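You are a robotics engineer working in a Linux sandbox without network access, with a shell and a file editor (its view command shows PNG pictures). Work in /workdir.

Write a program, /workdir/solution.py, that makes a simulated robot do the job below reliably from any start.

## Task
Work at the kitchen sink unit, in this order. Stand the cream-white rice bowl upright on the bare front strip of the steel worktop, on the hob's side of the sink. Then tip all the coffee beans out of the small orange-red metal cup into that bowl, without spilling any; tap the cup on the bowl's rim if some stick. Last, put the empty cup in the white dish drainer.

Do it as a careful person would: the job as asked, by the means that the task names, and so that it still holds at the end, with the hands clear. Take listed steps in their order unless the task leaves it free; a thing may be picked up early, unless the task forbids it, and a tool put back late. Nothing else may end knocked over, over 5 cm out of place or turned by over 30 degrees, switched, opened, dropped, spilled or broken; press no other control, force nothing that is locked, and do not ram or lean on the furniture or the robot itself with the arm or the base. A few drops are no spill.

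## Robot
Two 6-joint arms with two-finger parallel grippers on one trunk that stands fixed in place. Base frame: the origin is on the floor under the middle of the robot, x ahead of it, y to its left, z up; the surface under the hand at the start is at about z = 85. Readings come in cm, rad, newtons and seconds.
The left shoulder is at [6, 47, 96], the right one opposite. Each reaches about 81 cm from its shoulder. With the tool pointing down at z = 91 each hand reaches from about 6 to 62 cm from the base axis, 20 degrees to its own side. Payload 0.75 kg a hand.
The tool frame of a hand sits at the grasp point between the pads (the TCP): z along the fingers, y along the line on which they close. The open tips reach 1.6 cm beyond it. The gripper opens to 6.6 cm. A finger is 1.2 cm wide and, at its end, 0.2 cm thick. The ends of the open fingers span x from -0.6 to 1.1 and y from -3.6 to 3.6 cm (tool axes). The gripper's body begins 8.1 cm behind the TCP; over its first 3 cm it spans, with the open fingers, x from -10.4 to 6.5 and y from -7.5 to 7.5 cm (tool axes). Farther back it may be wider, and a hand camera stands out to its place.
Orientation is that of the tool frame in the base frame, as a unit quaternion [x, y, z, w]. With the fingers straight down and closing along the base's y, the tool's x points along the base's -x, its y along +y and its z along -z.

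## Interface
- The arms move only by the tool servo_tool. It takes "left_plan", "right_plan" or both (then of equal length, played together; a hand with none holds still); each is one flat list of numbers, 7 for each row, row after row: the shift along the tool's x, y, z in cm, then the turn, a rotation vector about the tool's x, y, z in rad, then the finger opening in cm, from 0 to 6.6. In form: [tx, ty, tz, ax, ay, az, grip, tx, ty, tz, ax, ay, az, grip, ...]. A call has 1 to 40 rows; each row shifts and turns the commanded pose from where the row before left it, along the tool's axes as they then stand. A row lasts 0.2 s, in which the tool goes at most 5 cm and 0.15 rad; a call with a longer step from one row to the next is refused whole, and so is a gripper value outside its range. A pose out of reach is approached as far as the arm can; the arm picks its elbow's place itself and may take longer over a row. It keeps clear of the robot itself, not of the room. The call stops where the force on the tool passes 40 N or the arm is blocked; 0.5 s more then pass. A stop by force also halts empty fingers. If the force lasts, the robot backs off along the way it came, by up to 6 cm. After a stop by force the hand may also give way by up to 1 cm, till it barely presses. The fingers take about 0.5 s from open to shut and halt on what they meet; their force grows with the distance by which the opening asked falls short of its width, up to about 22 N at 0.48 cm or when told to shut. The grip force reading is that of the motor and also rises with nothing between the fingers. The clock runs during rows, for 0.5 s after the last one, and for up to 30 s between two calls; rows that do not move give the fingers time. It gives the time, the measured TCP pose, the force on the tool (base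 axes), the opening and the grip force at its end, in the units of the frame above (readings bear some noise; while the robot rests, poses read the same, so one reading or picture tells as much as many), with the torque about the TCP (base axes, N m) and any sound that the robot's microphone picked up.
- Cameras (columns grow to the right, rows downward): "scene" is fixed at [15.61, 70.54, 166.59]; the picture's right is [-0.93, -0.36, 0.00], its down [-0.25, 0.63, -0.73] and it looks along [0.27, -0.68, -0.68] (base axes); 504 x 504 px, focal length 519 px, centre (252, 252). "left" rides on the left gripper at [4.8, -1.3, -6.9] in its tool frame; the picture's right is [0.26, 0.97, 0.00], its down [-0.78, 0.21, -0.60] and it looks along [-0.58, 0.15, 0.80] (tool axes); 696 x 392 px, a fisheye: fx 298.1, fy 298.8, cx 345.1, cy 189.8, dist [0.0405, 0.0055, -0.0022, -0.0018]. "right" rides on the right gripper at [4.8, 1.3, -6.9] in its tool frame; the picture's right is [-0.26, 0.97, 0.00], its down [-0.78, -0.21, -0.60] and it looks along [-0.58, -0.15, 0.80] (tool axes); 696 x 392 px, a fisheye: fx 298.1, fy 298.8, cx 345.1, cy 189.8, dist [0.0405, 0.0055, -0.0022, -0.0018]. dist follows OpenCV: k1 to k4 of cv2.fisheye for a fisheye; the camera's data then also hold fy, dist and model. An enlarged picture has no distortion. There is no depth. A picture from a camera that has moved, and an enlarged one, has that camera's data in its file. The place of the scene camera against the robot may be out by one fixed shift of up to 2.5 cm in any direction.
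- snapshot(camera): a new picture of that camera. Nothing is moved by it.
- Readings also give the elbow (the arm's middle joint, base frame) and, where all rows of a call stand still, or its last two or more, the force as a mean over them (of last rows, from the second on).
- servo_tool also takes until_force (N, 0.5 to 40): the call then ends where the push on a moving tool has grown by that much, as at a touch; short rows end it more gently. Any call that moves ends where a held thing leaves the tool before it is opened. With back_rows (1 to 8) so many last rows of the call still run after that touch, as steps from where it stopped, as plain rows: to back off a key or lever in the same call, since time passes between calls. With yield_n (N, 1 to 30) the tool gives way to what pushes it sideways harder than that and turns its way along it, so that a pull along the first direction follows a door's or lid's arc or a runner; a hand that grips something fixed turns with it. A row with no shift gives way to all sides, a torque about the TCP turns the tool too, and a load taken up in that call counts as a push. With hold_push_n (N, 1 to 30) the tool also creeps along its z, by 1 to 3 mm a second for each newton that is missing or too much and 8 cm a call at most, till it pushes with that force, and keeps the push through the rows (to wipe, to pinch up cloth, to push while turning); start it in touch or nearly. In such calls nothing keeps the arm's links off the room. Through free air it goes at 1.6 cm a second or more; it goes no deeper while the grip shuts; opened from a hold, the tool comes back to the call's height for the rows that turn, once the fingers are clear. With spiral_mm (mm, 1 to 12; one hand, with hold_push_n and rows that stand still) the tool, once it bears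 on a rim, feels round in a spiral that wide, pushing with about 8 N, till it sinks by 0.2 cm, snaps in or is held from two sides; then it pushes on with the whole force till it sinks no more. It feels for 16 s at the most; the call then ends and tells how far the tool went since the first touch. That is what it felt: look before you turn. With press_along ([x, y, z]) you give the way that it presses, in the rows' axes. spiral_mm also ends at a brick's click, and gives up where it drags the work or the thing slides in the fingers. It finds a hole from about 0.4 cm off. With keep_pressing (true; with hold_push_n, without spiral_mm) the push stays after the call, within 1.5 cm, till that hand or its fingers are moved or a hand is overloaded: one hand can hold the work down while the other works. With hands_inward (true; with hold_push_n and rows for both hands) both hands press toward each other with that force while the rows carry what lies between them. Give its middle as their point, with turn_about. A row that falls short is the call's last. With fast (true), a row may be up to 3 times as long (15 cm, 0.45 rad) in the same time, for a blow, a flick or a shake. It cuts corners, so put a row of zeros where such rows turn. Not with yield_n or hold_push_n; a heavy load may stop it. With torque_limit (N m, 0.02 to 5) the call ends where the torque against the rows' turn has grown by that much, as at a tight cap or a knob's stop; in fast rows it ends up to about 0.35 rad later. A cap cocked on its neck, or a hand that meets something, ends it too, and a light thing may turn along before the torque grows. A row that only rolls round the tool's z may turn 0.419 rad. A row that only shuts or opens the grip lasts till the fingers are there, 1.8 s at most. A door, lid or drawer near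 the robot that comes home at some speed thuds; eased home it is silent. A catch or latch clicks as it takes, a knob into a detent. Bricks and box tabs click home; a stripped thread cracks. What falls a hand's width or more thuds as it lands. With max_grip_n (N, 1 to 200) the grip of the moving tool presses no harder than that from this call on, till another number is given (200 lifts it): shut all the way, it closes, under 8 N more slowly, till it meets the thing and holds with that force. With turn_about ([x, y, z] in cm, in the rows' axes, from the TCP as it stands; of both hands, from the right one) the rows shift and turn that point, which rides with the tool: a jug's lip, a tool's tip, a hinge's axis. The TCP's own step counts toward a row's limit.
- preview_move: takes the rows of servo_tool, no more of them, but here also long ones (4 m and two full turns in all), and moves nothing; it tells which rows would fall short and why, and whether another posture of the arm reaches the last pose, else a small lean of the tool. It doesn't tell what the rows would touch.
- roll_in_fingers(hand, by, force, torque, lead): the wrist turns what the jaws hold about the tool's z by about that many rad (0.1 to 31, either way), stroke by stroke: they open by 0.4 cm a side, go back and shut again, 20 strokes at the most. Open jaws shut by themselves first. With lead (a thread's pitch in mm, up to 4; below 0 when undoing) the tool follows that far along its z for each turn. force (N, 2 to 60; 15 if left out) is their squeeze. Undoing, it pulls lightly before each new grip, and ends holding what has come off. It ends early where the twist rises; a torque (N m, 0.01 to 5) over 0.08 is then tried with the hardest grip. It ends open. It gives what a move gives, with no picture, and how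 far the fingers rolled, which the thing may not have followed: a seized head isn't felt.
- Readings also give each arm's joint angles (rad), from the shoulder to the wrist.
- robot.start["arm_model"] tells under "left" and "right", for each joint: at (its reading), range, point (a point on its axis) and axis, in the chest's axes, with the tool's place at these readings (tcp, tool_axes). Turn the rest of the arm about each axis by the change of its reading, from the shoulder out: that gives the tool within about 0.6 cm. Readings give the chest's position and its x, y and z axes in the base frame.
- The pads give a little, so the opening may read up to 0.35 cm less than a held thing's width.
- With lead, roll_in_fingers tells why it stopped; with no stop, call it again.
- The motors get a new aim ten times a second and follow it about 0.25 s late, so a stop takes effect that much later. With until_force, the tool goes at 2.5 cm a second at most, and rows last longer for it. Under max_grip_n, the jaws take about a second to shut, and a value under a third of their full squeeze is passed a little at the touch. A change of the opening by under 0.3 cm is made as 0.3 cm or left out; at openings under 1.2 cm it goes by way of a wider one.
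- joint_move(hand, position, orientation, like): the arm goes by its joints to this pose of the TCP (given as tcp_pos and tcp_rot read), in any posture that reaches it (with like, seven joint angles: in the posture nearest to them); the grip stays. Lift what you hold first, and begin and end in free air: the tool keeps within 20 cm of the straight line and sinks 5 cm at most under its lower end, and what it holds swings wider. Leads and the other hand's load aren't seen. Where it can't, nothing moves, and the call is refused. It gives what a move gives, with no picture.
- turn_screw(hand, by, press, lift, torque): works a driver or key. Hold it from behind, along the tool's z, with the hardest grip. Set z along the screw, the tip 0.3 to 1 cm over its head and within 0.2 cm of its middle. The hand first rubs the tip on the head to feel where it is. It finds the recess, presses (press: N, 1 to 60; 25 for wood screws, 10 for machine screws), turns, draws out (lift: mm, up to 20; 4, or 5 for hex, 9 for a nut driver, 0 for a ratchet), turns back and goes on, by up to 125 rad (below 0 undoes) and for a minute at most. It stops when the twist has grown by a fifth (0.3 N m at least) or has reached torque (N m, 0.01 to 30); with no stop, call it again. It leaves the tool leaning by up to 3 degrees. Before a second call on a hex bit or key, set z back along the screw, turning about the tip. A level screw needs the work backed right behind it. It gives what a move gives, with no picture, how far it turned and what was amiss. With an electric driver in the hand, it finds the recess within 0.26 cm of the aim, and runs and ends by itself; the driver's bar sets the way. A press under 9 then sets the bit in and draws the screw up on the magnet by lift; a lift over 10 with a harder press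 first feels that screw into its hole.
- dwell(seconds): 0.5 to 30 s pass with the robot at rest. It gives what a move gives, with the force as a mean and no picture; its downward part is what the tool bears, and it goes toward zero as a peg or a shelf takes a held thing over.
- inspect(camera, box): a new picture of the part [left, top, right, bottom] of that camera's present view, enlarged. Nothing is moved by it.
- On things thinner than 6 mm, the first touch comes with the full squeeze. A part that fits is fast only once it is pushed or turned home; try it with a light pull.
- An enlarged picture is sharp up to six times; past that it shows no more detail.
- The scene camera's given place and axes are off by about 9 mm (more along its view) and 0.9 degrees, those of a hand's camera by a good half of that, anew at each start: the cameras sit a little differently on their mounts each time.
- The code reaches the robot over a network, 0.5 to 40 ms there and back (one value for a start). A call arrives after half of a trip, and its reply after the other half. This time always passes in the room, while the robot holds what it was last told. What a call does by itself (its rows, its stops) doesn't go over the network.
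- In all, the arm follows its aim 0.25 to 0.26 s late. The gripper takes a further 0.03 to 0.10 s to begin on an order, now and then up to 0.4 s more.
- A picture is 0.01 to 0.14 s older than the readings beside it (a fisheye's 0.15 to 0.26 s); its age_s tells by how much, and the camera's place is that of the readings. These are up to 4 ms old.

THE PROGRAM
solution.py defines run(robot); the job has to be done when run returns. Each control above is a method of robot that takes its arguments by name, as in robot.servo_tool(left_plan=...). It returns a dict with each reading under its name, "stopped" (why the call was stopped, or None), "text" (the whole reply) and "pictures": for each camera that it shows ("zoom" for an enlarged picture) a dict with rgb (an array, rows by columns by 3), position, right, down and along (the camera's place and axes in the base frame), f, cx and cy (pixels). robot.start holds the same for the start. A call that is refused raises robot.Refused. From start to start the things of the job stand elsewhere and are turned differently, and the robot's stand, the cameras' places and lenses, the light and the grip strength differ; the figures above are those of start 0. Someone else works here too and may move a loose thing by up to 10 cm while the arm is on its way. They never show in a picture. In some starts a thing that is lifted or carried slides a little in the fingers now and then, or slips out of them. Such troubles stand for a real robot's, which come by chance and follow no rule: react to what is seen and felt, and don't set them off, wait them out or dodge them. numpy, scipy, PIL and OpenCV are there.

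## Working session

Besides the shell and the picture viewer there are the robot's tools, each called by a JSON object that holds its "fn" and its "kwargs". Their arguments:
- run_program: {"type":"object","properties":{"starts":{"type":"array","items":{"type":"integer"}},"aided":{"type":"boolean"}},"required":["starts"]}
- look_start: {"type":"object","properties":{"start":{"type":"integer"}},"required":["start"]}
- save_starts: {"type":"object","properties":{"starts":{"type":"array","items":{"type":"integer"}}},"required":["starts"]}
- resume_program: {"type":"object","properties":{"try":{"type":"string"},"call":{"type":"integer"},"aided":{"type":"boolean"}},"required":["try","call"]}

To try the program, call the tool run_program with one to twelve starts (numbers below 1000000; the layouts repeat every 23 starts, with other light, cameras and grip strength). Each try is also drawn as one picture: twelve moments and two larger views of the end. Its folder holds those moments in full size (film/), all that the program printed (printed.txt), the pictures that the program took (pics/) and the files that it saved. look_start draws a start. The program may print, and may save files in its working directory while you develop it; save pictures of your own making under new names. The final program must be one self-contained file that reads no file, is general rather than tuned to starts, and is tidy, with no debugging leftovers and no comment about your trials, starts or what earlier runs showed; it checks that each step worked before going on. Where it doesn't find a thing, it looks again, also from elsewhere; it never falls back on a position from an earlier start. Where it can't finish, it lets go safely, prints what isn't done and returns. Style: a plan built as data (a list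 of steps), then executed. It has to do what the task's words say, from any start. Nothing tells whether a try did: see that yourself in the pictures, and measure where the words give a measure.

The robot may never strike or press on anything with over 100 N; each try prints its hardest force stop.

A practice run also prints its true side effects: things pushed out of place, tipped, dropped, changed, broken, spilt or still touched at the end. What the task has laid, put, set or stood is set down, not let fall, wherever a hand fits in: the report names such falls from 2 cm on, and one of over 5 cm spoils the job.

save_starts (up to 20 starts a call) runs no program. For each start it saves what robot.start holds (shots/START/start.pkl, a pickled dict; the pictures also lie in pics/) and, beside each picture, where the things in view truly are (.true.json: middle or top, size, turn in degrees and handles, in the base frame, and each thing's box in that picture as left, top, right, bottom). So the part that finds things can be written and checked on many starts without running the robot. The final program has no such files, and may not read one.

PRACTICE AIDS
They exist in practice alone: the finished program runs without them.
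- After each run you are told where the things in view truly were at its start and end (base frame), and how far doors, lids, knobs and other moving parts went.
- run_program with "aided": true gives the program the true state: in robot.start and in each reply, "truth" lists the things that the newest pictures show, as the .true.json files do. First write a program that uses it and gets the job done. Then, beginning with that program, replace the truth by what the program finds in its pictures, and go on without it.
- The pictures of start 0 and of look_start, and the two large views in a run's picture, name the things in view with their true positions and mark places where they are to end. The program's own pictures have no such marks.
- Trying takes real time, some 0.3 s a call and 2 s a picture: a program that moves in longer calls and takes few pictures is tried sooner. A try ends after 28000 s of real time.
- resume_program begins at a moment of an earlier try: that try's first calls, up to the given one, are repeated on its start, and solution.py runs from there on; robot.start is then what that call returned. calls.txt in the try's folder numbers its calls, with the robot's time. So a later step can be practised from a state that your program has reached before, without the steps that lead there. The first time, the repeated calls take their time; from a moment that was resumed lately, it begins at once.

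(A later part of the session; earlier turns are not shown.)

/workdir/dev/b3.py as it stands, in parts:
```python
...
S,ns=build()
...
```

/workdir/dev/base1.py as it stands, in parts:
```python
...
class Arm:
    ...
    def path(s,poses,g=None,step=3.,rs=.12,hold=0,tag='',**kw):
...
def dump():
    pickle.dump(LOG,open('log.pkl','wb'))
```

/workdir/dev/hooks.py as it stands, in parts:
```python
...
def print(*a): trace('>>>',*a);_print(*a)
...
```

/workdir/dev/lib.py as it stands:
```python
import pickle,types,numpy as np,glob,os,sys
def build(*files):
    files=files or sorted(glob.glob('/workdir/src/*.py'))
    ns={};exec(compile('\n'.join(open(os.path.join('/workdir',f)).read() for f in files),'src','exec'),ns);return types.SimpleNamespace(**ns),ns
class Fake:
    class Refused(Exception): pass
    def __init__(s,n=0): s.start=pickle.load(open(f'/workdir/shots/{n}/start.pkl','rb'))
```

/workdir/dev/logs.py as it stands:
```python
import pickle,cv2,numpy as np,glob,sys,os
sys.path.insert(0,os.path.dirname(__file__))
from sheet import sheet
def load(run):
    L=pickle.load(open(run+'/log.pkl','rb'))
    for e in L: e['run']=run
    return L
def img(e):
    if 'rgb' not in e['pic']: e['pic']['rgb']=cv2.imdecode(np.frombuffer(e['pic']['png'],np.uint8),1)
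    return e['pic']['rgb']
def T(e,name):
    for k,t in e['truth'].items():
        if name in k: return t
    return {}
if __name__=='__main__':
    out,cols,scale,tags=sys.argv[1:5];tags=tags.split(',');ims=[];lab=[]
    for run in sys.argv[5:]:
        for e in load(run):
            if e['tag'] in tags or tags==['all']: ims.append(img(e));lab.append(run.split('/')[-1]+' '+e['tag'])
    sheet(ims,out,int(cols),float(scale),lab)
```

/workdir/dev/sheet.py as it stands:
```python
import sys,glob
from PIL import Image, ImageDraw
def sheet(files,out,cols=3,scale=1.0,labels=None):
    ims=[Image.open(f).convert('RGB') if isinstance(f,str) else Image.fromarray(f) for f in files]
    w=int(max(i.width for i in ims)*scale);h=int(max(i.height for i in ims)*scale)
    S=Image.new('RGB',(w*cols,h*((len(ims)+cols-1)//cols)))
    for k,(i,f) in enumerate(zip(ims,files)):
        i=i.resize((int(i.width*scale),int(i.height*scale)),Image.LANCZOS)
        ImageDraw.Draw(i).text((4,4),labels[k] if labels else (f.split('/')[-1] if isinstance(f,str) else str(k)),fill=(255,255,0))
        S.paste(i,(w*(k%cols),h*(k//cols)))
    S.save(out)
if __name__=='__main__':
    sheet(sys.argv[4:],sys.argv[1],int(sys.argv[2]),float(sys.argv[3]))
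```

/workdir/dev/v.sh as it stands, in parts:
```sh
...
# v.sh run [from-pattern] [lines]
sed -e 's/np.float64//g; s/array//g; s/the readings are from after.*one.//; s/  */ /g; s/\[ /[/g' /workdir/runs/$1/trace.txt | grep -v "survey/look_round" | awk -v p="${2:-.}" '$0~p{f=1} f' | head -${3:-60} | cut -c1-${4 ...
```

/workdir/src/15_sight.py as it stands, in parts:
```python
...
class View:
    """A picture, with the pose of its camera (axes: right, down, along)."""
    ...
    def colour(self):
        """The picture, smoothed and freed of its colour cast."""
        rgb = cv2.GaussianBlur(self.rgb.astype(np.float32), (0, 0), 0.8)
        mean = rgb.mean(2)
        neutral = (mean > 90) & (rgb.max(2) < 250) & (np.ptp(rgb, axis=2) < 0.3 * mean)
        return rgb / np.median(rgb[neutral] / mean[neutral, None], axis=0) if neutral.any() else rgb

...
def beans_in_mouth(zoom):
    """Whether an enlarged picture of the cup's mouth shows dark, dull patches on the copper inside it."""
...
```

```bash
cd /workdir && sed -e 's/np.float64//g; s/array//g; s/the readings are from after.*one.//; s/  */ /g; s/\[ /[/g' runs/021_start13/trace.txt | awk '/take_cup/{f=1} f' | head -44 | cut -c1-170; for r in runs/01[789]* runs/02*; do echo -n "$(basename $r) "; grep -m1 "HELD cup" $r/trace.txt | sed 's/  */ /g' | cut -c10-50; done | paste - - 
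```

```text
149 l 235.0 take_cup/locate/make_out/travel/move p [29.57 17.17 101.65] -goal [0.2 -0.49 -1.05] F [12. -17. 1.] gap 6.6 B [33.8, -2.5, 88.0] 0 C [27.2, 19.8, 87.7] 5
150 l 235.9 take_cup/locate/make_out p [29.56 17.19 101.66] -goal [0.19 -0.47 -1.04] F [11. -16. 1.] gap 6.6 B [33.8, -2.5, 88.0] 0 C [27.2, 19.8, 87.7] 5
151 PIC 35 take_cup/locate/make_out
 fit [28.37 20.26 90.6 ] tilt 3 shift [-0.13 -0.49 0.5 ] support 1.00
 fit [28.29 20.19 90.55] tilt 12 shift [-0.03 -0.12 0.21] support 0.99
 NOTE cup [28.37 20.26 90.6 ] tilt 3 true [27.2, 19.8, 87.7]
 PLAN pour left 0.1s (0, 1)
 PLAN stowage left 1.5s (([58.89, 17.81, 89.4 ]), '0/55')
 PLAN cup_grasp left 0.1s [(([28.28, 20.25, 88.8 ]), '41/53')]
152 l 243.5 take_cup/pick_up/travel/move p [23.72 15.91 94.17] -goal [0.21 -0.14 0.51] F [0. -1. 6.] gap 6.6 B [33.8, -2.5, 88.0] 0 C [27.2, 19.8, 87.7] 5
153 l 244.2 take_cup/pick_up/track p [23.69 16.01 93.77] -goal [0.18 -0.04 0.11] F [0. -1. 6.] gap 6.6 B [33.8, -2.5, 88.0] 0 C [27.2, 19.8, 87.7] 5
154 l 245.2 take_cup/pick_up p [23.6 15.96 93.72] -goal [0.09 -0.09 0.06] F [-0. -0. 5.] gap 6.6 B [33.8, -2.5, 88.0] 0 C [27.2, 19.8, 87.7] 5
155 PIC 36 take_cup/pick_up
 fit [28.25 20.18 90.37] tilt 5 shift [-0.12 -0.08 -0.23] support 0.90
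156 l 246.3 take_cup/pick_up/track p [24.16 16.77 92.47] -goal [-0.3 -0.15 -0.02] F [-1. -2. 6.] gap 6.6 B [33.8, -2.5, 88.0] 0 C [27.2, 19.8, 87.7] 5
157 l 247.2 take_cup/pick_up/track p [25.35 17.76 91.32] -goal [-0.06 -0.04 0.01] F [-1. -2. 6.] gap 6.6 B [33.8, -2.5, 88.0] 0 C [27.2, 19.8, 87.7] 5
158 l 248.2 take_cup/pick_up p [25.37 17.79 91.26] -goal [-0.04 -0.01 -0.05] F [-2. -3. 5.] gap 6.6 B [33.8, -2.5, 88.0] 0 C [27.2, 19.8, 87.7] 5
159 PIC 37 take_cup/pick_up
 fit [28.29 20.25 90.43] tilt 6 shift [0.04 0.07 0.06] support 0.94
160 l 249.2 take_cup/pick_up/track p [26.3 18.55 90.37] -goal [-0.01 -0.05 -0.04] F [-1. -2. 7.] gap 6.6 B [33.8, -2.5, 88.0] 0 C [27.2, 19.8, 87.7] 5
161 l 250.2 take_cup/pick_up/track p [27.24 19.34 89.56] -goal [0.03 -0.05 0.03] F [-1. -2. 6.] gap 6.6 B [33.8, -2.5, 88.0] 0 C [27.2, 19.8, 87.7] 5
162 l 251.1 take_cup/pick_up/track p [28.1 20.14 88.68] -goal [-0.01 -0.05 0.05] F [-0. -2. 6.] gap 6.6 B [33.8, -2.5, 88.0] 0 C [27.2, 19.8, 87.7] 5
163 l 252.7 take_cup/pick_up/set_grip p [28.13 20.19 88.65] -goal [0.03 -0. 0.01] F [-1. -1. 7.] gap 5.31 B [33.8, -2.5, 88.0] 0 C [27.3, 19.8, 87.7] 5
164 l 254.6 take_cup/pick_up/move p [28.1 20.27 90.57] -goal [-0. 0.08 -1.06] F [-1. 1. -10.] gap 5.18 B [33.8, -2.5, 88.0] 0 C [27.1, 19.8, 89.8] 6
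165 l 255.6 take_cup/check_grip p [28.11 20.25 90.6 ] -goal [0.01 0.06 -1.03] F [-0. -1. -10.] gap 5.18 B [33.8, -2.5, 88.0] 0 C [27.1, 19.8, 89.8] 6
166 PIC 38 take_cup/check_grip
 fit [28.24 20.17 92.41] tilt 6 shift [0.05 -0. 0.06] support 0.78
 fit [28.25 20.19 92.41] tilt 6 shift [-0.01 0.05 -1.14] support 0.75
 HELD cup [-1.54 -0.03 -1.04] lean 56 tilt 6 mid [28.02 20.34 89.93] true [27.1, 19.8, 89.8] 6
 PLAN pour left 0.1s (0, 1)
167 l 257.9 pour/aim_at_bowl/move p [28.05 20.24 98.3 ] -goal [-0.05 0.05 -1.2 ] F [2. -0. -9.] gap 5.28 B [33.8, -2.5, 88.0] 0 C [27.1, 19.8, 96.7] 14
168 l 262.7 pour/aim_at_bowl/make_out/move p [27.3 -10.8 100.89] -goal [-0.28 0.03 -0.11] F [-6. 26. -6.] gap 5.28 B [33.8, -2.5, 88.0] 0 C [25.5, -11.1, 99.4] 4
169 l 263.6 pour/aim_at_bowl/make_out p [27.32 -10.9 100.92] -goal [-0.27 -0.08 -0.08] F [-5. 24. -7.] gap 5.28 B [33.8, -2.5, 88.0] 0 C [25.5, -11.2, 99.4] 4
170 PIC 39 pour/aim_at_bowl/make_out
 fit [35.06 -1.88 90.93] tilt 0 shift [0.06 -0.13 0.03] support 0.88
 fit [41.65 7.81 90.78] tilt 1 shift [0.15 0.06 -0.12] support 0.42
 fit [34.15 -2.79 91.8 ] tilt 3 shift [0.65 0.21 -0.2 ] support 0.68
 fit [35.08 -1.87 90.91] tilt 0 shift [-0.08 0.02 0.22] support 0.89
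 NOTE bowl [35.08 -1.87 90.91] tilt 0 true [33.8, -2.5, 88.0]
171 l 264.8 pour/check_cup_hold/check_grip p [27.34 -10.91 100.93] -goal [-0.25 -0.09 -0.07] F [-5. 21. -7.] gap 5.28 B [33.8, -2.5, 88.0] 0 C [25.5, -11.2, 99.4] 4
172 PIC 40 pour/check_cup_hold/check_grip
 fit [27.08 -10.74 101.98] tilt 4 shift [-0.84 0.46 -0.64] support 0.78
 fit [27.08 -10.74 101.98] tilt 4 shift [-0.57 0.25 0.3 ] support 0.79
 HELD cup [-0.39 -0.05 -1.08] lean 40 tilt 4 mid [26.9 -10.68 99.49] true [25.5, -11.2, 99.4] 4
017_start13  [-1.58 0. -1.04] lean 54 tilt 7 mid [28.	017_start2  [-1.44 -0.15 -0.81] lean 56 tilt 3 mid [
017_start20  [-1.79 0.07 -0.74] lean 59 tilt 7 mid [ 	017_start42  [-1.75 -0.12 -0.91] lean 61 tilt 7 mid [
017_start43  [-1.61 -0.15 -0.77] lean 60 tilt 7 mid [	017_start44  [-1.6 0.02 -0.91] lean 57 tilt 4 mid [ 2
018_start45  [-1.66 -0.08 -0.93] lean 57 tilt 2 mid [	018_start46  [-1.7 -0.01 -0.92] lean 57 tilt 3 mid [ 
018_start47  [-1.59 -0.1 -0.81] lean 61 tilt 10 mid [	018_start48  [-1.79 -0.14 -0.83] lean 57 tilt 3 mid [
018_start49  [-1.66 -0.12 -1.14] lean 56 tilt 4 mid [	018_start50  [-1.62 0.05 -1.06] lean 55 tilt 3 mid [3
018_start51  [-1.58 0.04 -0.39] lean 61 tilt 10 mid [	018_start52  [-1.66 0.04 -0.88] lean 59 tilt 8 mid [3
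018_start53  [-1.59 -0.08 -0.57] lean 59 tilt 9 mid [	018_start54  [-1.8 0.04 -0.73] lean 60 tilt 8 mid [ 3
018_start55  [-1.72 0. -0.41] lean 62 tilt 10 mid [32	018_start56  [-1.65 -0.1 -0.89] lean 56 tilt 4 mid [2
019_start1  [-1.57 -0.07 -0.96] lean 60 tilt 7 mid [	019_start10  [-1.73 -0.01 -1.03] lean 54 tilt 4 mid [
019_start2  [-1.45 -0.15 -0.73] lean 56 tilt 3 mid [	019_start3 019_start4  [-1.6 -0.02 -1.04] lean 54 tilt 2 mid [3
019_start5  [-1.66 0.02 -0.7 ] lean 61 tilt 9 mid [ 	019_start6  [-1.65 0.04 -1.01] lean 60 tilt 7 mid [3
019_start7  [-1.68 -0.04 -0.75] lean 61 tilt 11 mid 	019_start8  [-1.83 -0.1 -0.62] lean 64 tilt 9 mid [ 
019_start9  [-1.62 -0.08 -0.91] lean 59 tilt 7 mid [	020_start11  [-1.69 0.01 -0.59] lean 59 tilt 8 mid [3
020_start12  [-1.45 -0.06 -0.91] lean 56 tilt 2 mid [	020_start14  [-1.69 -0.1 -0.6 ] lean 59 tilt 8 mid [2
020_start15  [-1.61 -0.04 -0.65] lean 60 tilt 9 mid [	020_start16  [-0.41 0.18 -1.04] lean 35 tilt 20 mid [
020_start3  [-1.65 -0.04 -1.03] lean 54 tilt 1 mid [	020_start4  [-1.67 -0.03 -0.84] lean 55 tilt 3 mid [
020_start6  [-0.64 -0.03 -0.84] lean 50 tilt 4 mid [	021_start10  [-1.44 0.03 -0.95] lean 53 tilt 2 mid [2
021_start12  [-1.56 -0.06 -0.8 ] lean 56 tilt 2 mid [	021_start13  [-1.54 -0.03 -1.04] lean 56 tilt 6 mid [
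021_start14  [-1.63 0.09 -0.88] lean 56 tilt 4 mid [2	021_start16  [-1.58 0.11 -0.79] lean 57 tilt 2 mid [ 
021_start19  [-2.95 0.08 -1.66] lean 60 tilt 7 mid [ 	021_start2  [-1.55 -0.08 -0.9 ] lean 54 tilt 2 mid [
021_start6  [-1.73 0.07 -0.79] lean 58 tilt 7 mid [3	
```

```bash
cd /workdir/dev && ls /tmp/zooms.pkl; cat zooms.py; cat > z1.py <<'E'
from b3 import *
from scipy import ndimage
Z=[]
for r in sorted(glob.glob('/workdir/runs/0*')):
    if not os.path.exists(r+'/log.pkl'): continue
    try: L=load(r)
    except Exception: continue
    for k,e in enumerate(L):
        if isinstance(e,dict) and e.get('cam')=='zoom' and 'beans_in_cup' in e['tag']: img(e);e['pic'].pop('png',None);Z.append((r.split('/')[-1]+':%d'%k,e['pic']))
pickle.dump(Z,open('/workdir/dev/zooms_all.pkl','wb'));print(len(Z))
for n,p in Z:
    try: r=S.beans_in_mouth(S.View(p))
    except S.Trouble: r='T'
    if r: print(n,r)
E
python3 z1.py
```

```text
/tmp/zooms.pkl
import sys,pickle,cv2,numpy as np,glob
out,cols,size=sys.argv[1],int(sys.argv[2]),int(sys.argv[3])
ims=[]
for r in sys.argv[4:]:
    try: log=pickle.load(open(r+'/log.pkl','rb'))
    except Exception as e: continue
    for k,e in enumerate(log):
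        if e['cam']=='zoom':
            im=cv2.imdecode(np.frombuffer(e['pic']['png'],np.uint8),1)[...,::-1].copy()
            sh=im.shape
            im=cv2.resize(im,(size,size),interpolation=cv2.INTER_AREA)
            cv2.putText(im,r.split('/')[-1][-11:]+':%d'%k,(2,12),0,0.4,(0,255,0),1)
            ims.append(im)
print(len(ims),sh)
while len(ims)%cols: ims.append(np.zeros_like(ims[0]))
cv2.imwrite(out,np.vstack([np.hstack(ims[i:i+cols]) for i in range(0,len(ims),cols)]))
81
015_start2:27 True
015_start2:35 True
015_start2:43 True
015_start20:27 True
015_start20:35 True
015_start20:43 True
015_start20:51 True
015_start7:27 True
015_start7:35 True
015_start7:43 True
015_start7:51 True
017_start2:29 T
017_start2:38 T
017_start2:47 T
017_start20:29 True
017_start44:29 True
017_start44:38 True
017_start44:47 T
020_start14:62 True
020_start15:29 True
021_start10:39 True
021_start13:47 True
021_start13:54 True
021_start13:64 True
021_start13:71 True
021_start13:81 True
```

```bash
cd /workdir/dev && cat > z2.py <<'E'
from b3 import *
from scipy import ndimage
from sheet import sheet
Z=pickle.load(open('/workdir/dev/zooms_all.pkl','rb'));old=pickle.load(open('/tmp/zooms.pkl','rb'));print([n for n,p in old])
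want=['015_start2:27','015_start20:27','015_start20:43','015_start7:27','017_start20:29','017_start44:29','017_start44:38','020_start14:62','020_start15:29','021_start10:39','021_start13:47','021_start13:54','021_start13:64','021_start13:71','021_start13:81']
ims=[];lab=[]
for n,p in Z:
    if n not in want: continue
    zoom=S.View(p);cm=len(zoom.rgb)/(2*S.ZOOM_MARGIN*S.CUP_RIM_R)
    depth=ndimage.distance_transform_edt(zoom.copper)-0.35*cm;inside=depth>0
    red,bright=(cv2.GaussianBlur(l,(0,0),0.05*cm) for l in (zoom.red,zoom.colour[...,0]))
    around=ndimage.maximum_filter(red,int(0.6*cm))
    dull=(red<0.2*around)&(red<0.55*bright)&(bright<130)&inside
    im=(255*(p['rgb']/255)**0.5).astype(np.uint8)
    cv2.drawContours(im,cv2.findContours(dull.astype(np.uint8),0,1)[0],-1,(0,255,0),1)
    print(n,'area %.2f'%(dull.sum()/cm**2),'red',np.percentile(red[dull],[10,50,90]),'bright',np.percentile(bright[dull],[10,50,90]),'around',np.percentile(around[dull],[10,50,90]))
    ims.append(im[130:570,130:570]);lab.append(n)
sheet(ims,'/tmp/s.png',5,0.75,lab)
E
python3 z2.py
```

```text
['013_start25:26', '013_start36:45', '013_start38:26', '014_start25:27', '014_start34:27', '014_start35:27', '014_start37:27', '014_start39:27', '014_start40:27', '014_start41:27', '014_start59:40', '015_start2:27', '015_start2:35', '015_start2:43', '015_start2:51', '015_start2:60', '015_start20:27', '015_start20:35', '015_start20:43', '015_start20:51', '015_start20:60', '015_start7:27', '015_start7:35', '015_start7:43', '015_start7:51', '015_start7:60', '017_start13:42', '017_start2:29', '017_start2:38', '017_start2:47', '017_start20:29', '017_start20:38', '017_start42:29', '017_start43:29', '017_start44:29', '017_start44:38', '017_start44:47', '018_start45:29', '018_start46:29', '018_start47:29',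 '018_start48:29', '018_start49:29', '018_start50:29', '018_start51:29', '018_start52:30', '018_start52:39', '018_start53:29', '018_start54:29', '018_start55:29', '018_start56:29']
015_start2:27 area 10.54 red [-0.04  0.57  1.94] bright [1.39 2.19 5.13] around [ 6.34 18.88 63.95]
015_start20:27 area 6.95 red [0.11 0.82 4.25] bright [ 1.1   2.27 12.63] around [ 9.63 36.73 58.8 ]
015_start20:43 area 1.09 red [0.48 3.03 9.76] bright [ 2.    7.78 26.95] around [51.97 70.94 84.28]
015_start7:27 area 9.45 red [0.11 0.78 1.84] bright [1.22 2.15 5.71] around [ 6.86 21.39 68.88]
017_start20:29 area 2.23 red [0.63 3.32 7.04] bright [ 1.63  9.97 25.96] around [36.53 51.85 61.15]
017_start44:29 area 2.31 red [0.08 1.03 3.78] bright [ 1.26  2.78 11.1 ] around [20.16 31.71 55.05]
017_start44:38 area 1.13 red [0.65 2.05 7.84] bright [ 2.61  5.85 22.78] around [41.06 67.17 71.68]
020_start14:62 area 6.93 red [0.18 0.86 3.92] bright [ 1.32  2.53 12.26] around [ 7.58 37.88 55.67]
020_start15:29 area 2.87 red [0.29 2.62 7.88] bright [ 2.23  7.89 28.87] around [40.05 64.75 76.75]
021_start10:39 area 0.18 red [2.52 3.14 3.96] bright [ 6.45  8.88 13.98] around [34.54 46.51 78.4 ]
021_start13:47 area 0.47 red [0.79 1.09 1.43] bright [1.88 2.3  2.74] around [ 7.72 13.03 26.72]
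021_start13:54 area 0.74 red [0.29 0.72 1.31] bright [1.38 1.81 2.56] around [ 3.98 10.39 21.37]
021_start13:64 area 0.10 red [0.95 1.28 1.67] bright [2.06 2.83 3.3 ] around [ 6.59 27.01 37.42]
021_start13:71 area 0.19 red [0.85 1.21 1.57] bright [2.22 2.52 3.  ] around [ 9.31 27.14 35.79]
021_start13:81 area 0.42 red [0.66 0.94 1.26] bright [1.81 2.13 2.5 ] around [ 9.61 17.07 31.84]
```

View /tmp/s.png

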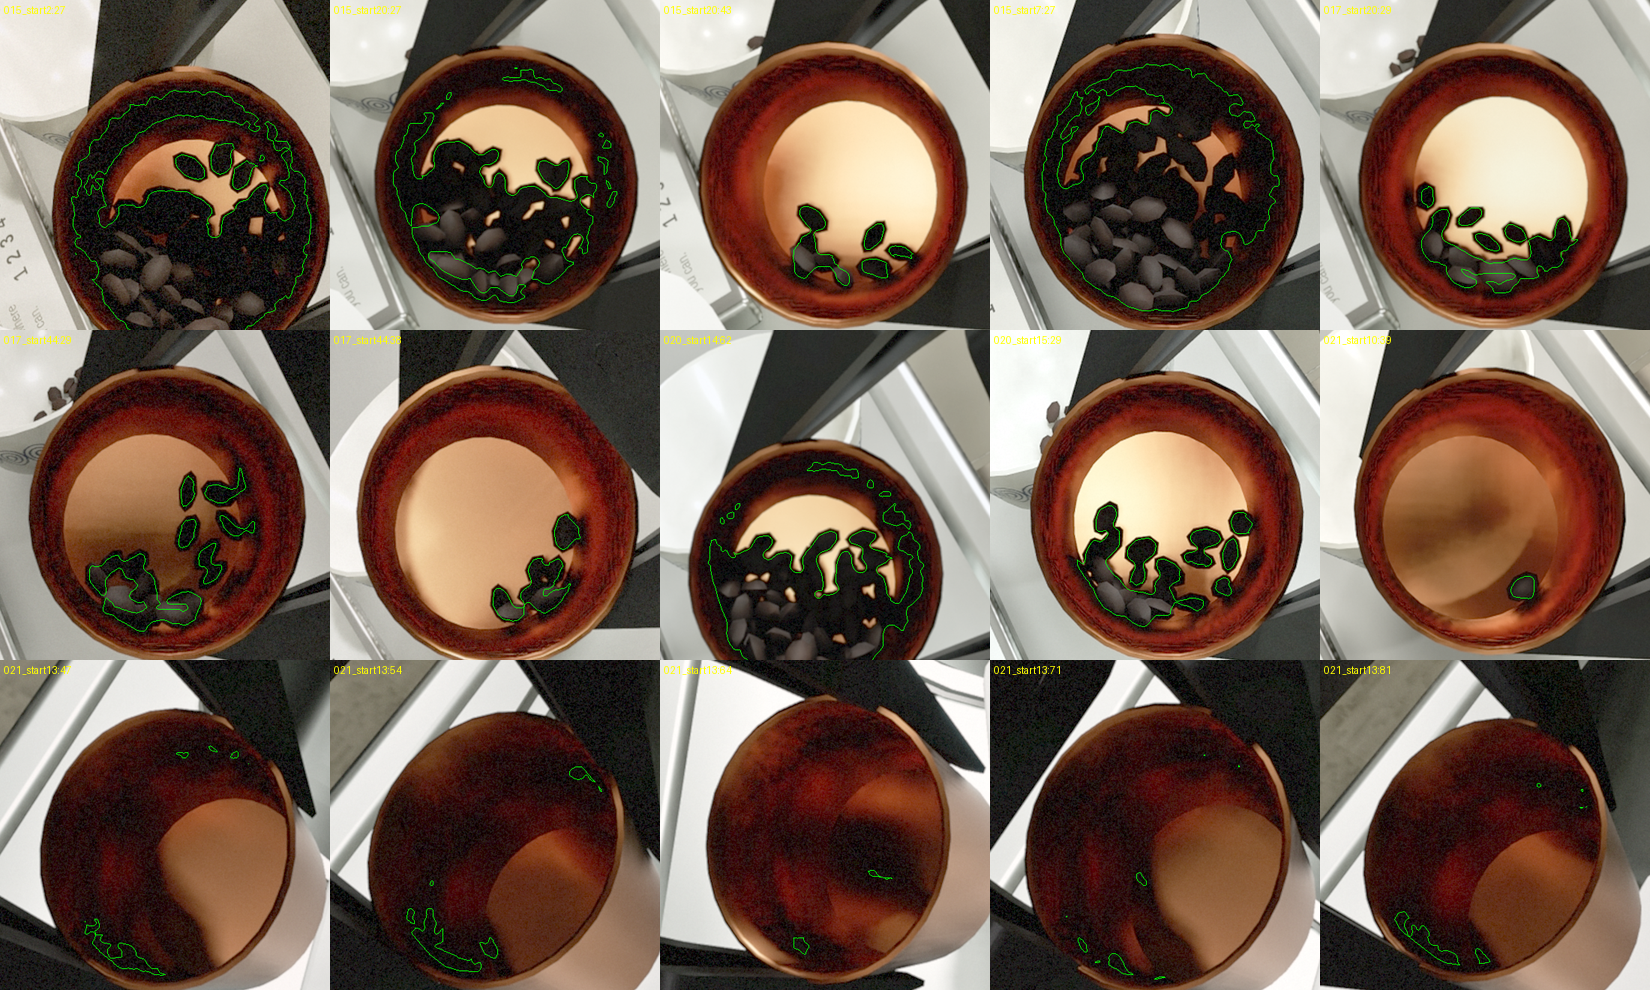

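```bash
cd /workdir && ls && cat mk.sh && cat src/00_head.py src/10_geom.py src/20_arm.py
```

```text
cams.py
dev
mk.sh
pics
runs
sheet2.py
shots
solution.py
src
src_old
src_v2
src_v3
start0
tab.py
#!/bin/bash
# usage: mk.sh [extra dev files]   (no arguments: the final program)
cd /workdir && cat src/00_head.py src/10_geom.py src/15_sight.py src/20_arm.py src/30_kitchen.py src/40_job.py "$@" > solution.py && python3 -c "import ast;ast.parse(open('solution.py').read())" && wc -l solution.py
"""Stand the rice bowl on the worktop, pour the coffee beans into it, put the cup in the drainer.

The job is the list PLAN at the end of this file. Lengths are in cm and angles in degrees unless
noted; places are in the robot's base frame. A vessel's frame lies at the middle of its mouth.
"""
import itertools
from collections import Counter
from functools import cached_property, partial
from typing import Callable, NamedTuple

import cv2
import numpy as np
from scipy import ndimage
from scipy.optimize import least_squares
from scipy.signal import fftconvolve
from scipy.spatial.transform import Rotation

# Sizes of the kitchen's things.
WORKTOP_Z = 85.0
CUP_HEIGHT, CUP_RIM_R, CUP_FOOT_R = 5.1, 2.92, 2.28
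BOWL_HEIGHT, BOWL_RIM_R, BOWL_FOOT_R = 5.9, 5.75, 2.3
BOWL_WALL_LEAN = 23
DRAINER_TOP_Z, DRAINER_FLOOR_Z = 94.6, 86.1
DRAINER_OUTSIDE = (17.7, 14.55, 5.8)    # half length, half width, corner radius
DRAINER_INSIDE = (15.6, 12.6, 4.0)
DRAINER_TAB = (1.05, 5.8)               # overhang and half width of the tab at either end
HOB_TOP_Z, HOB_RING_R = 86.6, 11.3
SPOUT_FROM_HOB = (-13.5, 64.0, 24.5)    # from the middle of the hob's ring to the top of the tap's tip
STRIP_FROM_HOB = (-25.0, 2.8)           # from the middle of the hob's ring to that of the strip
STRIP_LEEWAY = (3.5, 28.0)              # how far from that middle the bowl stands wholly on it

# How the things are held.
OPEN = 6.6
OPENING = {"bowl": 3.5, "cup": OPEN}    # of the fingers, as they come to a thing and leave it
PINCH_POINT = (-5.35, 0.0, -0.85)       # the TCP in the bowl's frame
CUP_GRIP_DEPTH, CUP_GRIP_LEAN = 1.8, 55
LEAST_GAP = {"bowl": 0.12, "cup": 3.0}  # with the fingers nearer than this the thing is gone
TRAVEL_Z, CARRY_Z = 99.5, 103.0         # TCP heights that clear the drainer: bare, and with a load
OVER_SINK_Z = 117.0                     # the TCP height that clears the tap
POUR_TILT = 130
UPRIGHT_TILT = 10                       # the most that a thing may seem to lean and count as upright

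MAP_STEP = 0.25
MOVE_RANGE = 14.0                       # how far from its last place a thing is first sought
ZOOM_MARGIN = 1.8                       # width of an enlarged picture of the cup, in widths of the cup
UP = np.array([0.0, 0.0, 1.0])

# Pixels of a hand camera that the fingers leave free: when empty, and to either side of the cup.
FREE_PIXELS = ((348, 95),)
PIXELS_BESIDE_CUP = ((155, 72), (541, 72))

# Ways to show the cup to the other hand, one after the other (slope, aside; see Kitchen.showing).
SHOWINGS = ((45, 61), (35, 67), (55, 64))

# Poses of the right hand for a look round (x, y, z, yaw, lean, roll); the left one mirrors them.
ROUND = ((30, -22, 112, 0, 0, 0), (33, -4, 109, 30, 12, 0), (31, -13, 106, 0, 35, -60),
         (32, -28, 109, 10, 40, -110), (46, -18, 111, 20, 30, -110), (46, -25, 107, 40, 45, -110),
         (35, -26, 108, 100, 30, 50), (25, -22, 109, 80, 40, 100), (31, -13, 106, 40, 45, 100),
         (48, -6, 105, 45, 20, 0), (33, -8, 104, 50, -8, 0))
PARKED = (24, -44, 116, 0, 0, 0)


class Trouble(Exception):
    """A step did not work out; the message says what was seen or felt."""


# ---------------------------------------------------------------- geometry

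class Pose(NamedTuple):
    """Place and axes (the columns of a matrix) of a frame."""
    p: np.ndarray
    R: np.ndarray

    def shifted(self, by):
        return Pose(self.p + by, self.R)

    def lifted(self, by):
        return self.shifted(by * UP)

    def at_least(self, z):
        return self.lifted(max(0.0, z - self.p[2]))

    def backed(self, distance):
        return self.shifted(-distance * self.R[:, 2])

    def then(self, local):
        return Pose(self.to_world(local.p), self.R @ local.R)

    def inverse(self):
        return Pose(-self.p @ self.R, self.R.T)

    def to_world(self, points):
        return self.p + np.asarray(points) @ self.R.T

    def to_local(self, points):
        return (np.asarray(points) - self.p) @ self.R


def sin(angle):
    return np.sin(np.radians(angle))


def cos(angle):
    return np.cos(np.radians(angle))


def norm(v):
    return np.linalg.norm(v, axis=-1)


def unit(v):
    return v / np.maximum(np.linalg.norm(v, axis=-1, keepdims=True), 1e-9)


def flat(v):
    return np.array([v[0], v[1], 0.0])


def at_height(v, z):
    return np.array([v[0], v[1], z])


def bearing(v):
    return np.degrees(np.arctan2(v[1], v[0]))


def angle_between(a, b):
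    return np.degrees(np.arccos(np.clip(unit(a) @ unit(b), -1, 1)))


def rot_z(a):
    return np.array([[cos(a), -sin(a), 0], [sin(a), cos(a), 0], [0, 0, 1]])


def rot_y(a):
    return np.array([[cos(a), 0, sin(a)], [0, 1, 0], [-sin(a), 0, cos(a)]])


def turn(rotation_vector):
    return cv2.Rodrigues(np.asarray(rotation_vector, float))[0]


def turn_between(a, b):
    """The smallest rotation that takes direction a to direction b."""
    return turn(unit(np.cross(a, b)) * np.radians(angle_between(a, b)))


def tool_axes(yaw, lean, roll=0.0):
    """Fingers down, then swung forward by lean toward the bearing yaw, then rolled."""
    return rot_z(yaw) @ rot_y(180 - lean) @ rot_z(roll)


def line(start, end, step, swing):
    """Poses from start (left out) to end, at most step cm and swing rad apart."""
    spin = Rotation.from_matrix(start.R.T @ end.R).as_rotvec()
    n = max(1, int(np.ceil(max(norm(end.p - start.p) / step, norm(spin) / swing))))
    return [Pose(start.p + (end.p - start.p) * k / n, start.R @ turn(spin * k / n))
            for k in range(1, n + 1)]


def best_of(options):
    """Of (merit, choice) pairs the choice with the highest merit; None if there are none."""
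    return max(options, key=lambda option: option[0], default=(0, None))[1]


def block(*spans):
    """A grid of points that fills a box."""
    axes = [np.linspace(a, b, int((b - a) / 1.5) + 2) for a, b in spans]
    return np.stack(np.meshgrid(*axes), -1).reshape(-1, 3)


def ring(radius, z=0.0, count=72):
    a = np.linspace(0, 360, count, endpoint=False)
    return np.c_[radius * cos(a), radius * sin(a), np.full(count, z)]


def rounded_box(shape, count=160):
    """Points spread evenly round a rounded rectangle about the origin."""
    corners = ring(shape[2], count=40) @ rot_z(4.5).T
    corners += np.sign(corners) * (shape[0] - shape[2], shape[1] - shape[2], 0)
    corners = np.vstack([corners, corners[0]])
    run = np.r_[0, np.cumsum(norm(np.diff(corners, axis=0)))]
    return np.stack([np.interp(np.linspace(0, run[-1], count, endpoint=False), run, c) for c in corners.T], 1)


def rounded_box_distance(points, shape):
    """Signed level distance of points from a rounded rectangle about the origin."""
    q = np.abs(points[:, :2]) - np.array(shape[:2]) + shape[2]
    return norm(np.maximum(q, 0)) + np.minimum(q.max(1), 0) - shape[2]


def clearance(beside, above):
    """The least distance of points from a solid, given how far each is beside and above it."""
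    gap = np.hypot(np.maximum(beside, 0), np.maximum(above, 0))
    return np.where(gap > 0, gap, np.maximum(beside, above)).min()


def tilt(pose):
    return angle_between(pose.R[:, 2], UP)


def lowest(pose, points):
    return pose.to_world(points)[:, 2].min()


FINGERTIPS = block((-0.6, 0.6), (-2.7, 2.7), (1.6, 1.6))
SHELLS = {
    "bowl": np.vstack([ring(BOWL_RIM_R, 0, 24), ring(4.2, -3.7, 24), ring(BOWL_FOOT_R, -BOWL_HEIGHT, 24)]),
    "cup": np.vstack([ring(CUP_RIM_R, 0, 24), ring(CUP_FOOT_R, -CUP_HEIGHT, 24)]),
}


# ---------------------------------------------------------------- arms

class Arm:
    """One arm: its kinematics, its readings and its moves.

    The motors' readings are out by an offset at each joint. Only reading and command are in the
    motors' terms; all other poses are true ones, as far as calibrate has found the offsets.
    """

    def __init__(self, robot, side):
        self.robot, self.side = robot, side
        self.sign = 1 if side == "left" else -1
        model = robot.start["arm_model"][side]
        shoulder, elbow, wrist = (np.array(model["point"][k]) for k in (1, 3, 5))
        self.shoulder = shoulder + robot.start["chest position"]
        self.upper, self.fore = norm(elbow - shoulder), norm(wrist - elbow)
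        self.hand = norm(model["tcp"] - wrist)
        self.offsets = np.zeros(6)
        self.read(robot.start)
        self.lens = View(robot.start["pictures"][side])
        self.told_mount = self.mount = self.reading.inverse().then(self.lens.pose)
        self.command = self.goal = self.reading
        self.grip, self.load = OPEN, None

    def read(self, reply):
        rotation = Rotation.from_quat(reply[self.side + "_tcp_rot"]).as_matrix()
        self.reading = Pose(np.array(reply[self.side + "_tcp_pos"]), rotation)
        self.gap = reply[self.side + "_finger_gap"]

    @property
    def pose(self):
        return self.chain(self.joints(self.reading) + self.offsets)

    @property
    def aim(self):
        return self.chain(self.joints(self.command) + self.offsets)

    def joints(self, pose):
        """Bearing, slopes of upper arm and forearm (from upright) and the three wrist angles."""
        w = pose.backed(self.hand).p - self.shoulder
        d, a, b = norm(w), self.upper, self.fore
        slope = np.arctan2(norm(w[:2]), w[2])
        upper = slope - np.arccos(np.clip((a * a + d * d - b * b) / (2 * a * d), -1, 1))
        fore = slope + np.arccos(np.clip((b * b + d * d - a * a) / (2 * b * d), -1, 1))
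        m = (rot_z(bearing(w)) @ rot_y(np.degrees(fore))).T @ pose.R
        wrist = np.arctan2(m[1, 2], m[0, 2]), np.arccos(np.clip(m[2, 2], -1, 1)), np.arctan2(m[2, 1], -m[2, 0])
        return np.r_[bearing(w), np.degrees([upper, fore, *wrist])]

    def chain(self, q):
        """The tool's pose at these joint angles."""
        upper, fore = rot_z(q[0]) @ rot_y(q[1]), rot_z(q[0]) @ rot_y(q[2])
        axes = fore @ rot_z(q[3]) @ rot_y(q[4]) @ rot_z(q[5])
        return Pose(self.shoulder + self.upper * upper[:, 2] + self.fore * fore[:, 2] + self.hand * axes[:, 2], axes)

    def motor_pose(self, pose):
        """What to command for a true pose, drawn in where it lies beyond the arm's reach."""
        pose = self.chain(self.joints(pose) - self.offsets)
        w = pose.backed(self.hand).p - self.shoulder
        return pose.shifted(-unit(w) * max(0.0, norm(w) - (self.upper + self.fore - 0.3)))

    def slack(self, *poses):
        """Room left to the arm's nearest limit over these poses; 6 degrees count as 1 cm."""
        room = []
        for pose in poses:
            w = pose.backed(self.hand).p - self.shoulder
            q = self.joints(pose) - self.offsets
            angles = min(100 - abs(q[0]), 79 - q[1], 160 - abs(q[3]), q[4] - 12, 122 - q[4], 168 - abs(q[5]))
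            room.append(min(self.upper + self.fore - 0.6 - norm(w), (norm(w[:2]) - 14) / 2, angles / 6))
        return min(room)

    def body(self, gap):
        """Points that stand for the hand, in the tool frame."""
        fingers = [[x * (0.6 + 2 * t), y * (gap / 2 + 0.2 + 2.2 * t), 1.6 - 9.6 * t]
                   for t in np.linspace(0, 1, 9) for x in (-1, 0, 1) for y in (-1, 1)]
        lens = -1.3 * self.sign
        return np.vstack([fingers,
                          block((-2.4, 2.4), (-7.5, 7.5), (-11, -8.1)),
                          block((-10.4, -5), (-2.3, 2.3), (-13.5, -9.5)),
                          block((4.2, 6.5), (lens - 1, lens + 1), (-9, -6.7)),
                          block((-3, 3), (-3, 3), (-23, -11))])

    def mirrored(self, x, y, z, yaw, lean, roll):
        """This arm's counterpart of a pose of the right hand."""
        return Pose(np.array([x, -self.sign * y, z], float), tool_axes(-self.sign * yaw, lean, -self.sign * roll))

    def sight(self, pixel):
        """The direction, in the tool frame, that a pixel of the hand's camera looks along."""
        return self.mount.R @ self.lens.rays(np.array([pixel], float))[0]

    def look(self):
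        """Come to rest and take a picture."""
        self.send([], rest=2)
        view = View(self.robot.snapshot(camera=self.side)["pictures"][self.side])
        view.joints = self.joints(view.pose.then(self.told_mount.inverse()))
        return self.place_camera(view)

    def place_camera(self, view):
        """Put a view of this hand's camera where it truly was taken."""
        view.pose = self.chain(view.joints + self.offsets).then(self.mount)
        return view

    def look_round(self):
        views = []
        for stop in itertools.starmap(self.mirrored, ROUND):
            self.travel(stop.at_least(OVER_SINK_Z) if stop.p[0] > 40 and stop.p[1] > 10 else stop)
            views.append(self.look())
        return views

    def calibrate(self, views):
        """Find the joints' offsets and the camera's true mount, so that the views agree."""
        def apply(x):
            self.offsets = np.r_[0, x[:5] * (1, 1, 3, 3, 3)]
            self.mount = Pose(self.told_mount.p + 0.5 * x[5:8], turn(0.007 * x[8:]) @ self.told_mount.R)
            places, axes = map(np.array, zip(*(self.place_camera(view).pose for view in views)))
            a, b = (axes[i] @ rays_i[..., None])[..., 0], (axes[j] @ rays_j[..., None])[..., 0]
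            plane_a, plane_b = np.cross(places[j] - places[i], a), np.cross(places[j] - places[i], b)
            return np.degrees((plane_a * b).sum(1) / np.hypot(norm(plane_a), norm(plane_b)))

        def cost(x):
            miss = apply(x) / tolerance
            return np.r_[miss / np.sqrt(1 + miss ** 2 / 2), 2 * x]

        i, j, rays_i, rays_j = feature_matches(views)
        x = np.zeros(11)
        for tolerance in (2, 1, 0.5, 0.25, 0.12):
            x = least_squares(cost, x, max_nfev=20).x
        agreeing = (np.abs(apply(x)) < 0.2).sum()
        self.goal = self.aim
        if agreeing < 120:
            raise Trouble(f"the {self.side} hand's pictures do not agree with one another")

    def send(self, poses, rest=0):
        """Command one pose a row, then rest rows."""
        rows = [self.command]
        for pose in poses:
            rows += line(rows[-1], self.motor_pose(pose), 4.9, 0.148)
        rows += [rows[-1]] * rest
        for first in range(0, len(rows) - 1, 40):
            part = rows[first:first + 41]
            plan = [float(value) for a, b in itertools.pairwise(part)
                    for value in (*a.to_local(b.p), *Rotation.from_matrix(a.R.T @ b.R).as_rotvec(), self.grip)]
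            try:
                reply = self.robot.servo_tool(**{self.side + "_plan": plan})
            except self.robot.Refused as refusal:
                self.goal = self.aim
                raise Trouble(f"a move of the {self.side} arm was refused: {refusal}") from refusal
            self.read(reply)
            self.command = part[-1]
            stopped = reply["stopped"] or ("out of reach" if "out of reach" in reply["text"] else None)
            if stopped:
                self.command, self.goal = self.reading, self.pose
            if self.load and self.gap < LEAST_GAP[self.load]:
                raise Trouble(f"the {self.load} is not between the fingers")
            if stopped:
                raise Trouble(f"the {self.side} arm was stopped: {stopped}")

    def move(self, *goals, step=2.0, swing=0.1, rest=0):
        """Go through the goals in straight lines."""
        poses = [self.aim]
        for goal in goals:
            poses += line(poses[-1], goal, step, swing)
        self.goal = goals[-1]
        self.send(poses[1:], rest)

    def travel(self, goal):
        """Rise above the things on the worktop, swing across by way of the joints, and come down."""
        start, end = (pose.at_least(CARRY_Z if self.load else TRAVEL_Z) for pose in (self.aim, goal))
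        if start.p[2] > self.pose.p[2] + 3:
            self.move(start, step=1.5, rest=3)
        first, last = self.joints(start), self.joints(end)
        count = int(np.abs(last - first).max() / 12) + 2
        way = [self.chain(first + t * (last - first)).at_least(start.p[2] + t * (end.p[2] - start.p[2]))
               for t in np.linspace(0, 1, count)]
        self.move(*way, goal, step=3.0 if self.load else 4.0, swing=0.14)

    def park(self):
        if not self.parked():
            self.travel(self.mirrored(*PARKED))

    def parked(self):
        return norm(self.pose.p - self.mirrored(*PARKED).p) < 5

    def lead(self, gain):
        """How far the aim should lead the goal, given what the soft joints now fall short of it."""
        lead = self.aim.p - self.goal.p + gain * (self.goal.p - self.pose.p)
        return unit(lead) * min(norm(lead), 2.2)

    def settle(self, within=0.15):
        """Nudge the aim till the tool is at the goal."""
        for _ in range(4):
            if norm(self.goal.p - self.pose.p) < within:
                break
            self.send(line(self.aim, self.goal.shifted(self.lead(0.9)), 1.0, 0.1), rest=1)

    def track(self, goals, rows=4, step=1.0, swing=0.06):
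        """Follow a path closely: a few rows a call, with a correction after each call."""
        path = [self.goal]
        for goal in goals:
            path += line(path[-1], goal, step, swing)
        for first in range(1, len(path), rows):
            part = path[first:first + rows]
            old, new = self.aim.p - self.goal.p, self.lead(0.7)
            self.goal = part[-1]
            self.send([pose.shifted(old + (new - old) * (k + 1) / len(part)) for k, pose in enumerate(part)])

        self.grip = opening
        self.send([], rest=4)

    def lower_to_touch(self, pose):
        """Sink to the pose, and a little past it, till the tool no longer follows; then take the push off.

        Gives how far above the pose the tool came to rest.
        """
        stalled, near = 0, pose.lifted(1.6)
        for goal in line(self.goal, near, 1.0, 0.06) + line(near, pose.lifted(-3), 0.3, 1):
            height, lead = self.pose.p[2], flat(self.lead(0.6 * (not stalled)))
            self.goal = goal
            self.send(line(self.aim, goal.shifted(lead), 0.5, 0.06), rest=1)
            behind = self.pose.p[2] - self.aim.p[2]
            stalled = stalled + 1 if height - self.pose.p[2] < 0.12 and behind > 0.5 else 0
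            if stalled == 2 or behind > 1.5 or self.pose.p[2] < pose.p[2] - 1:
                break
        self.send([self.aim.lifted(max(0.0, behind - 0.4))], rest=1)
        self.goal = self.aim
        return self.pose.p[2] - pose.p[2]
```

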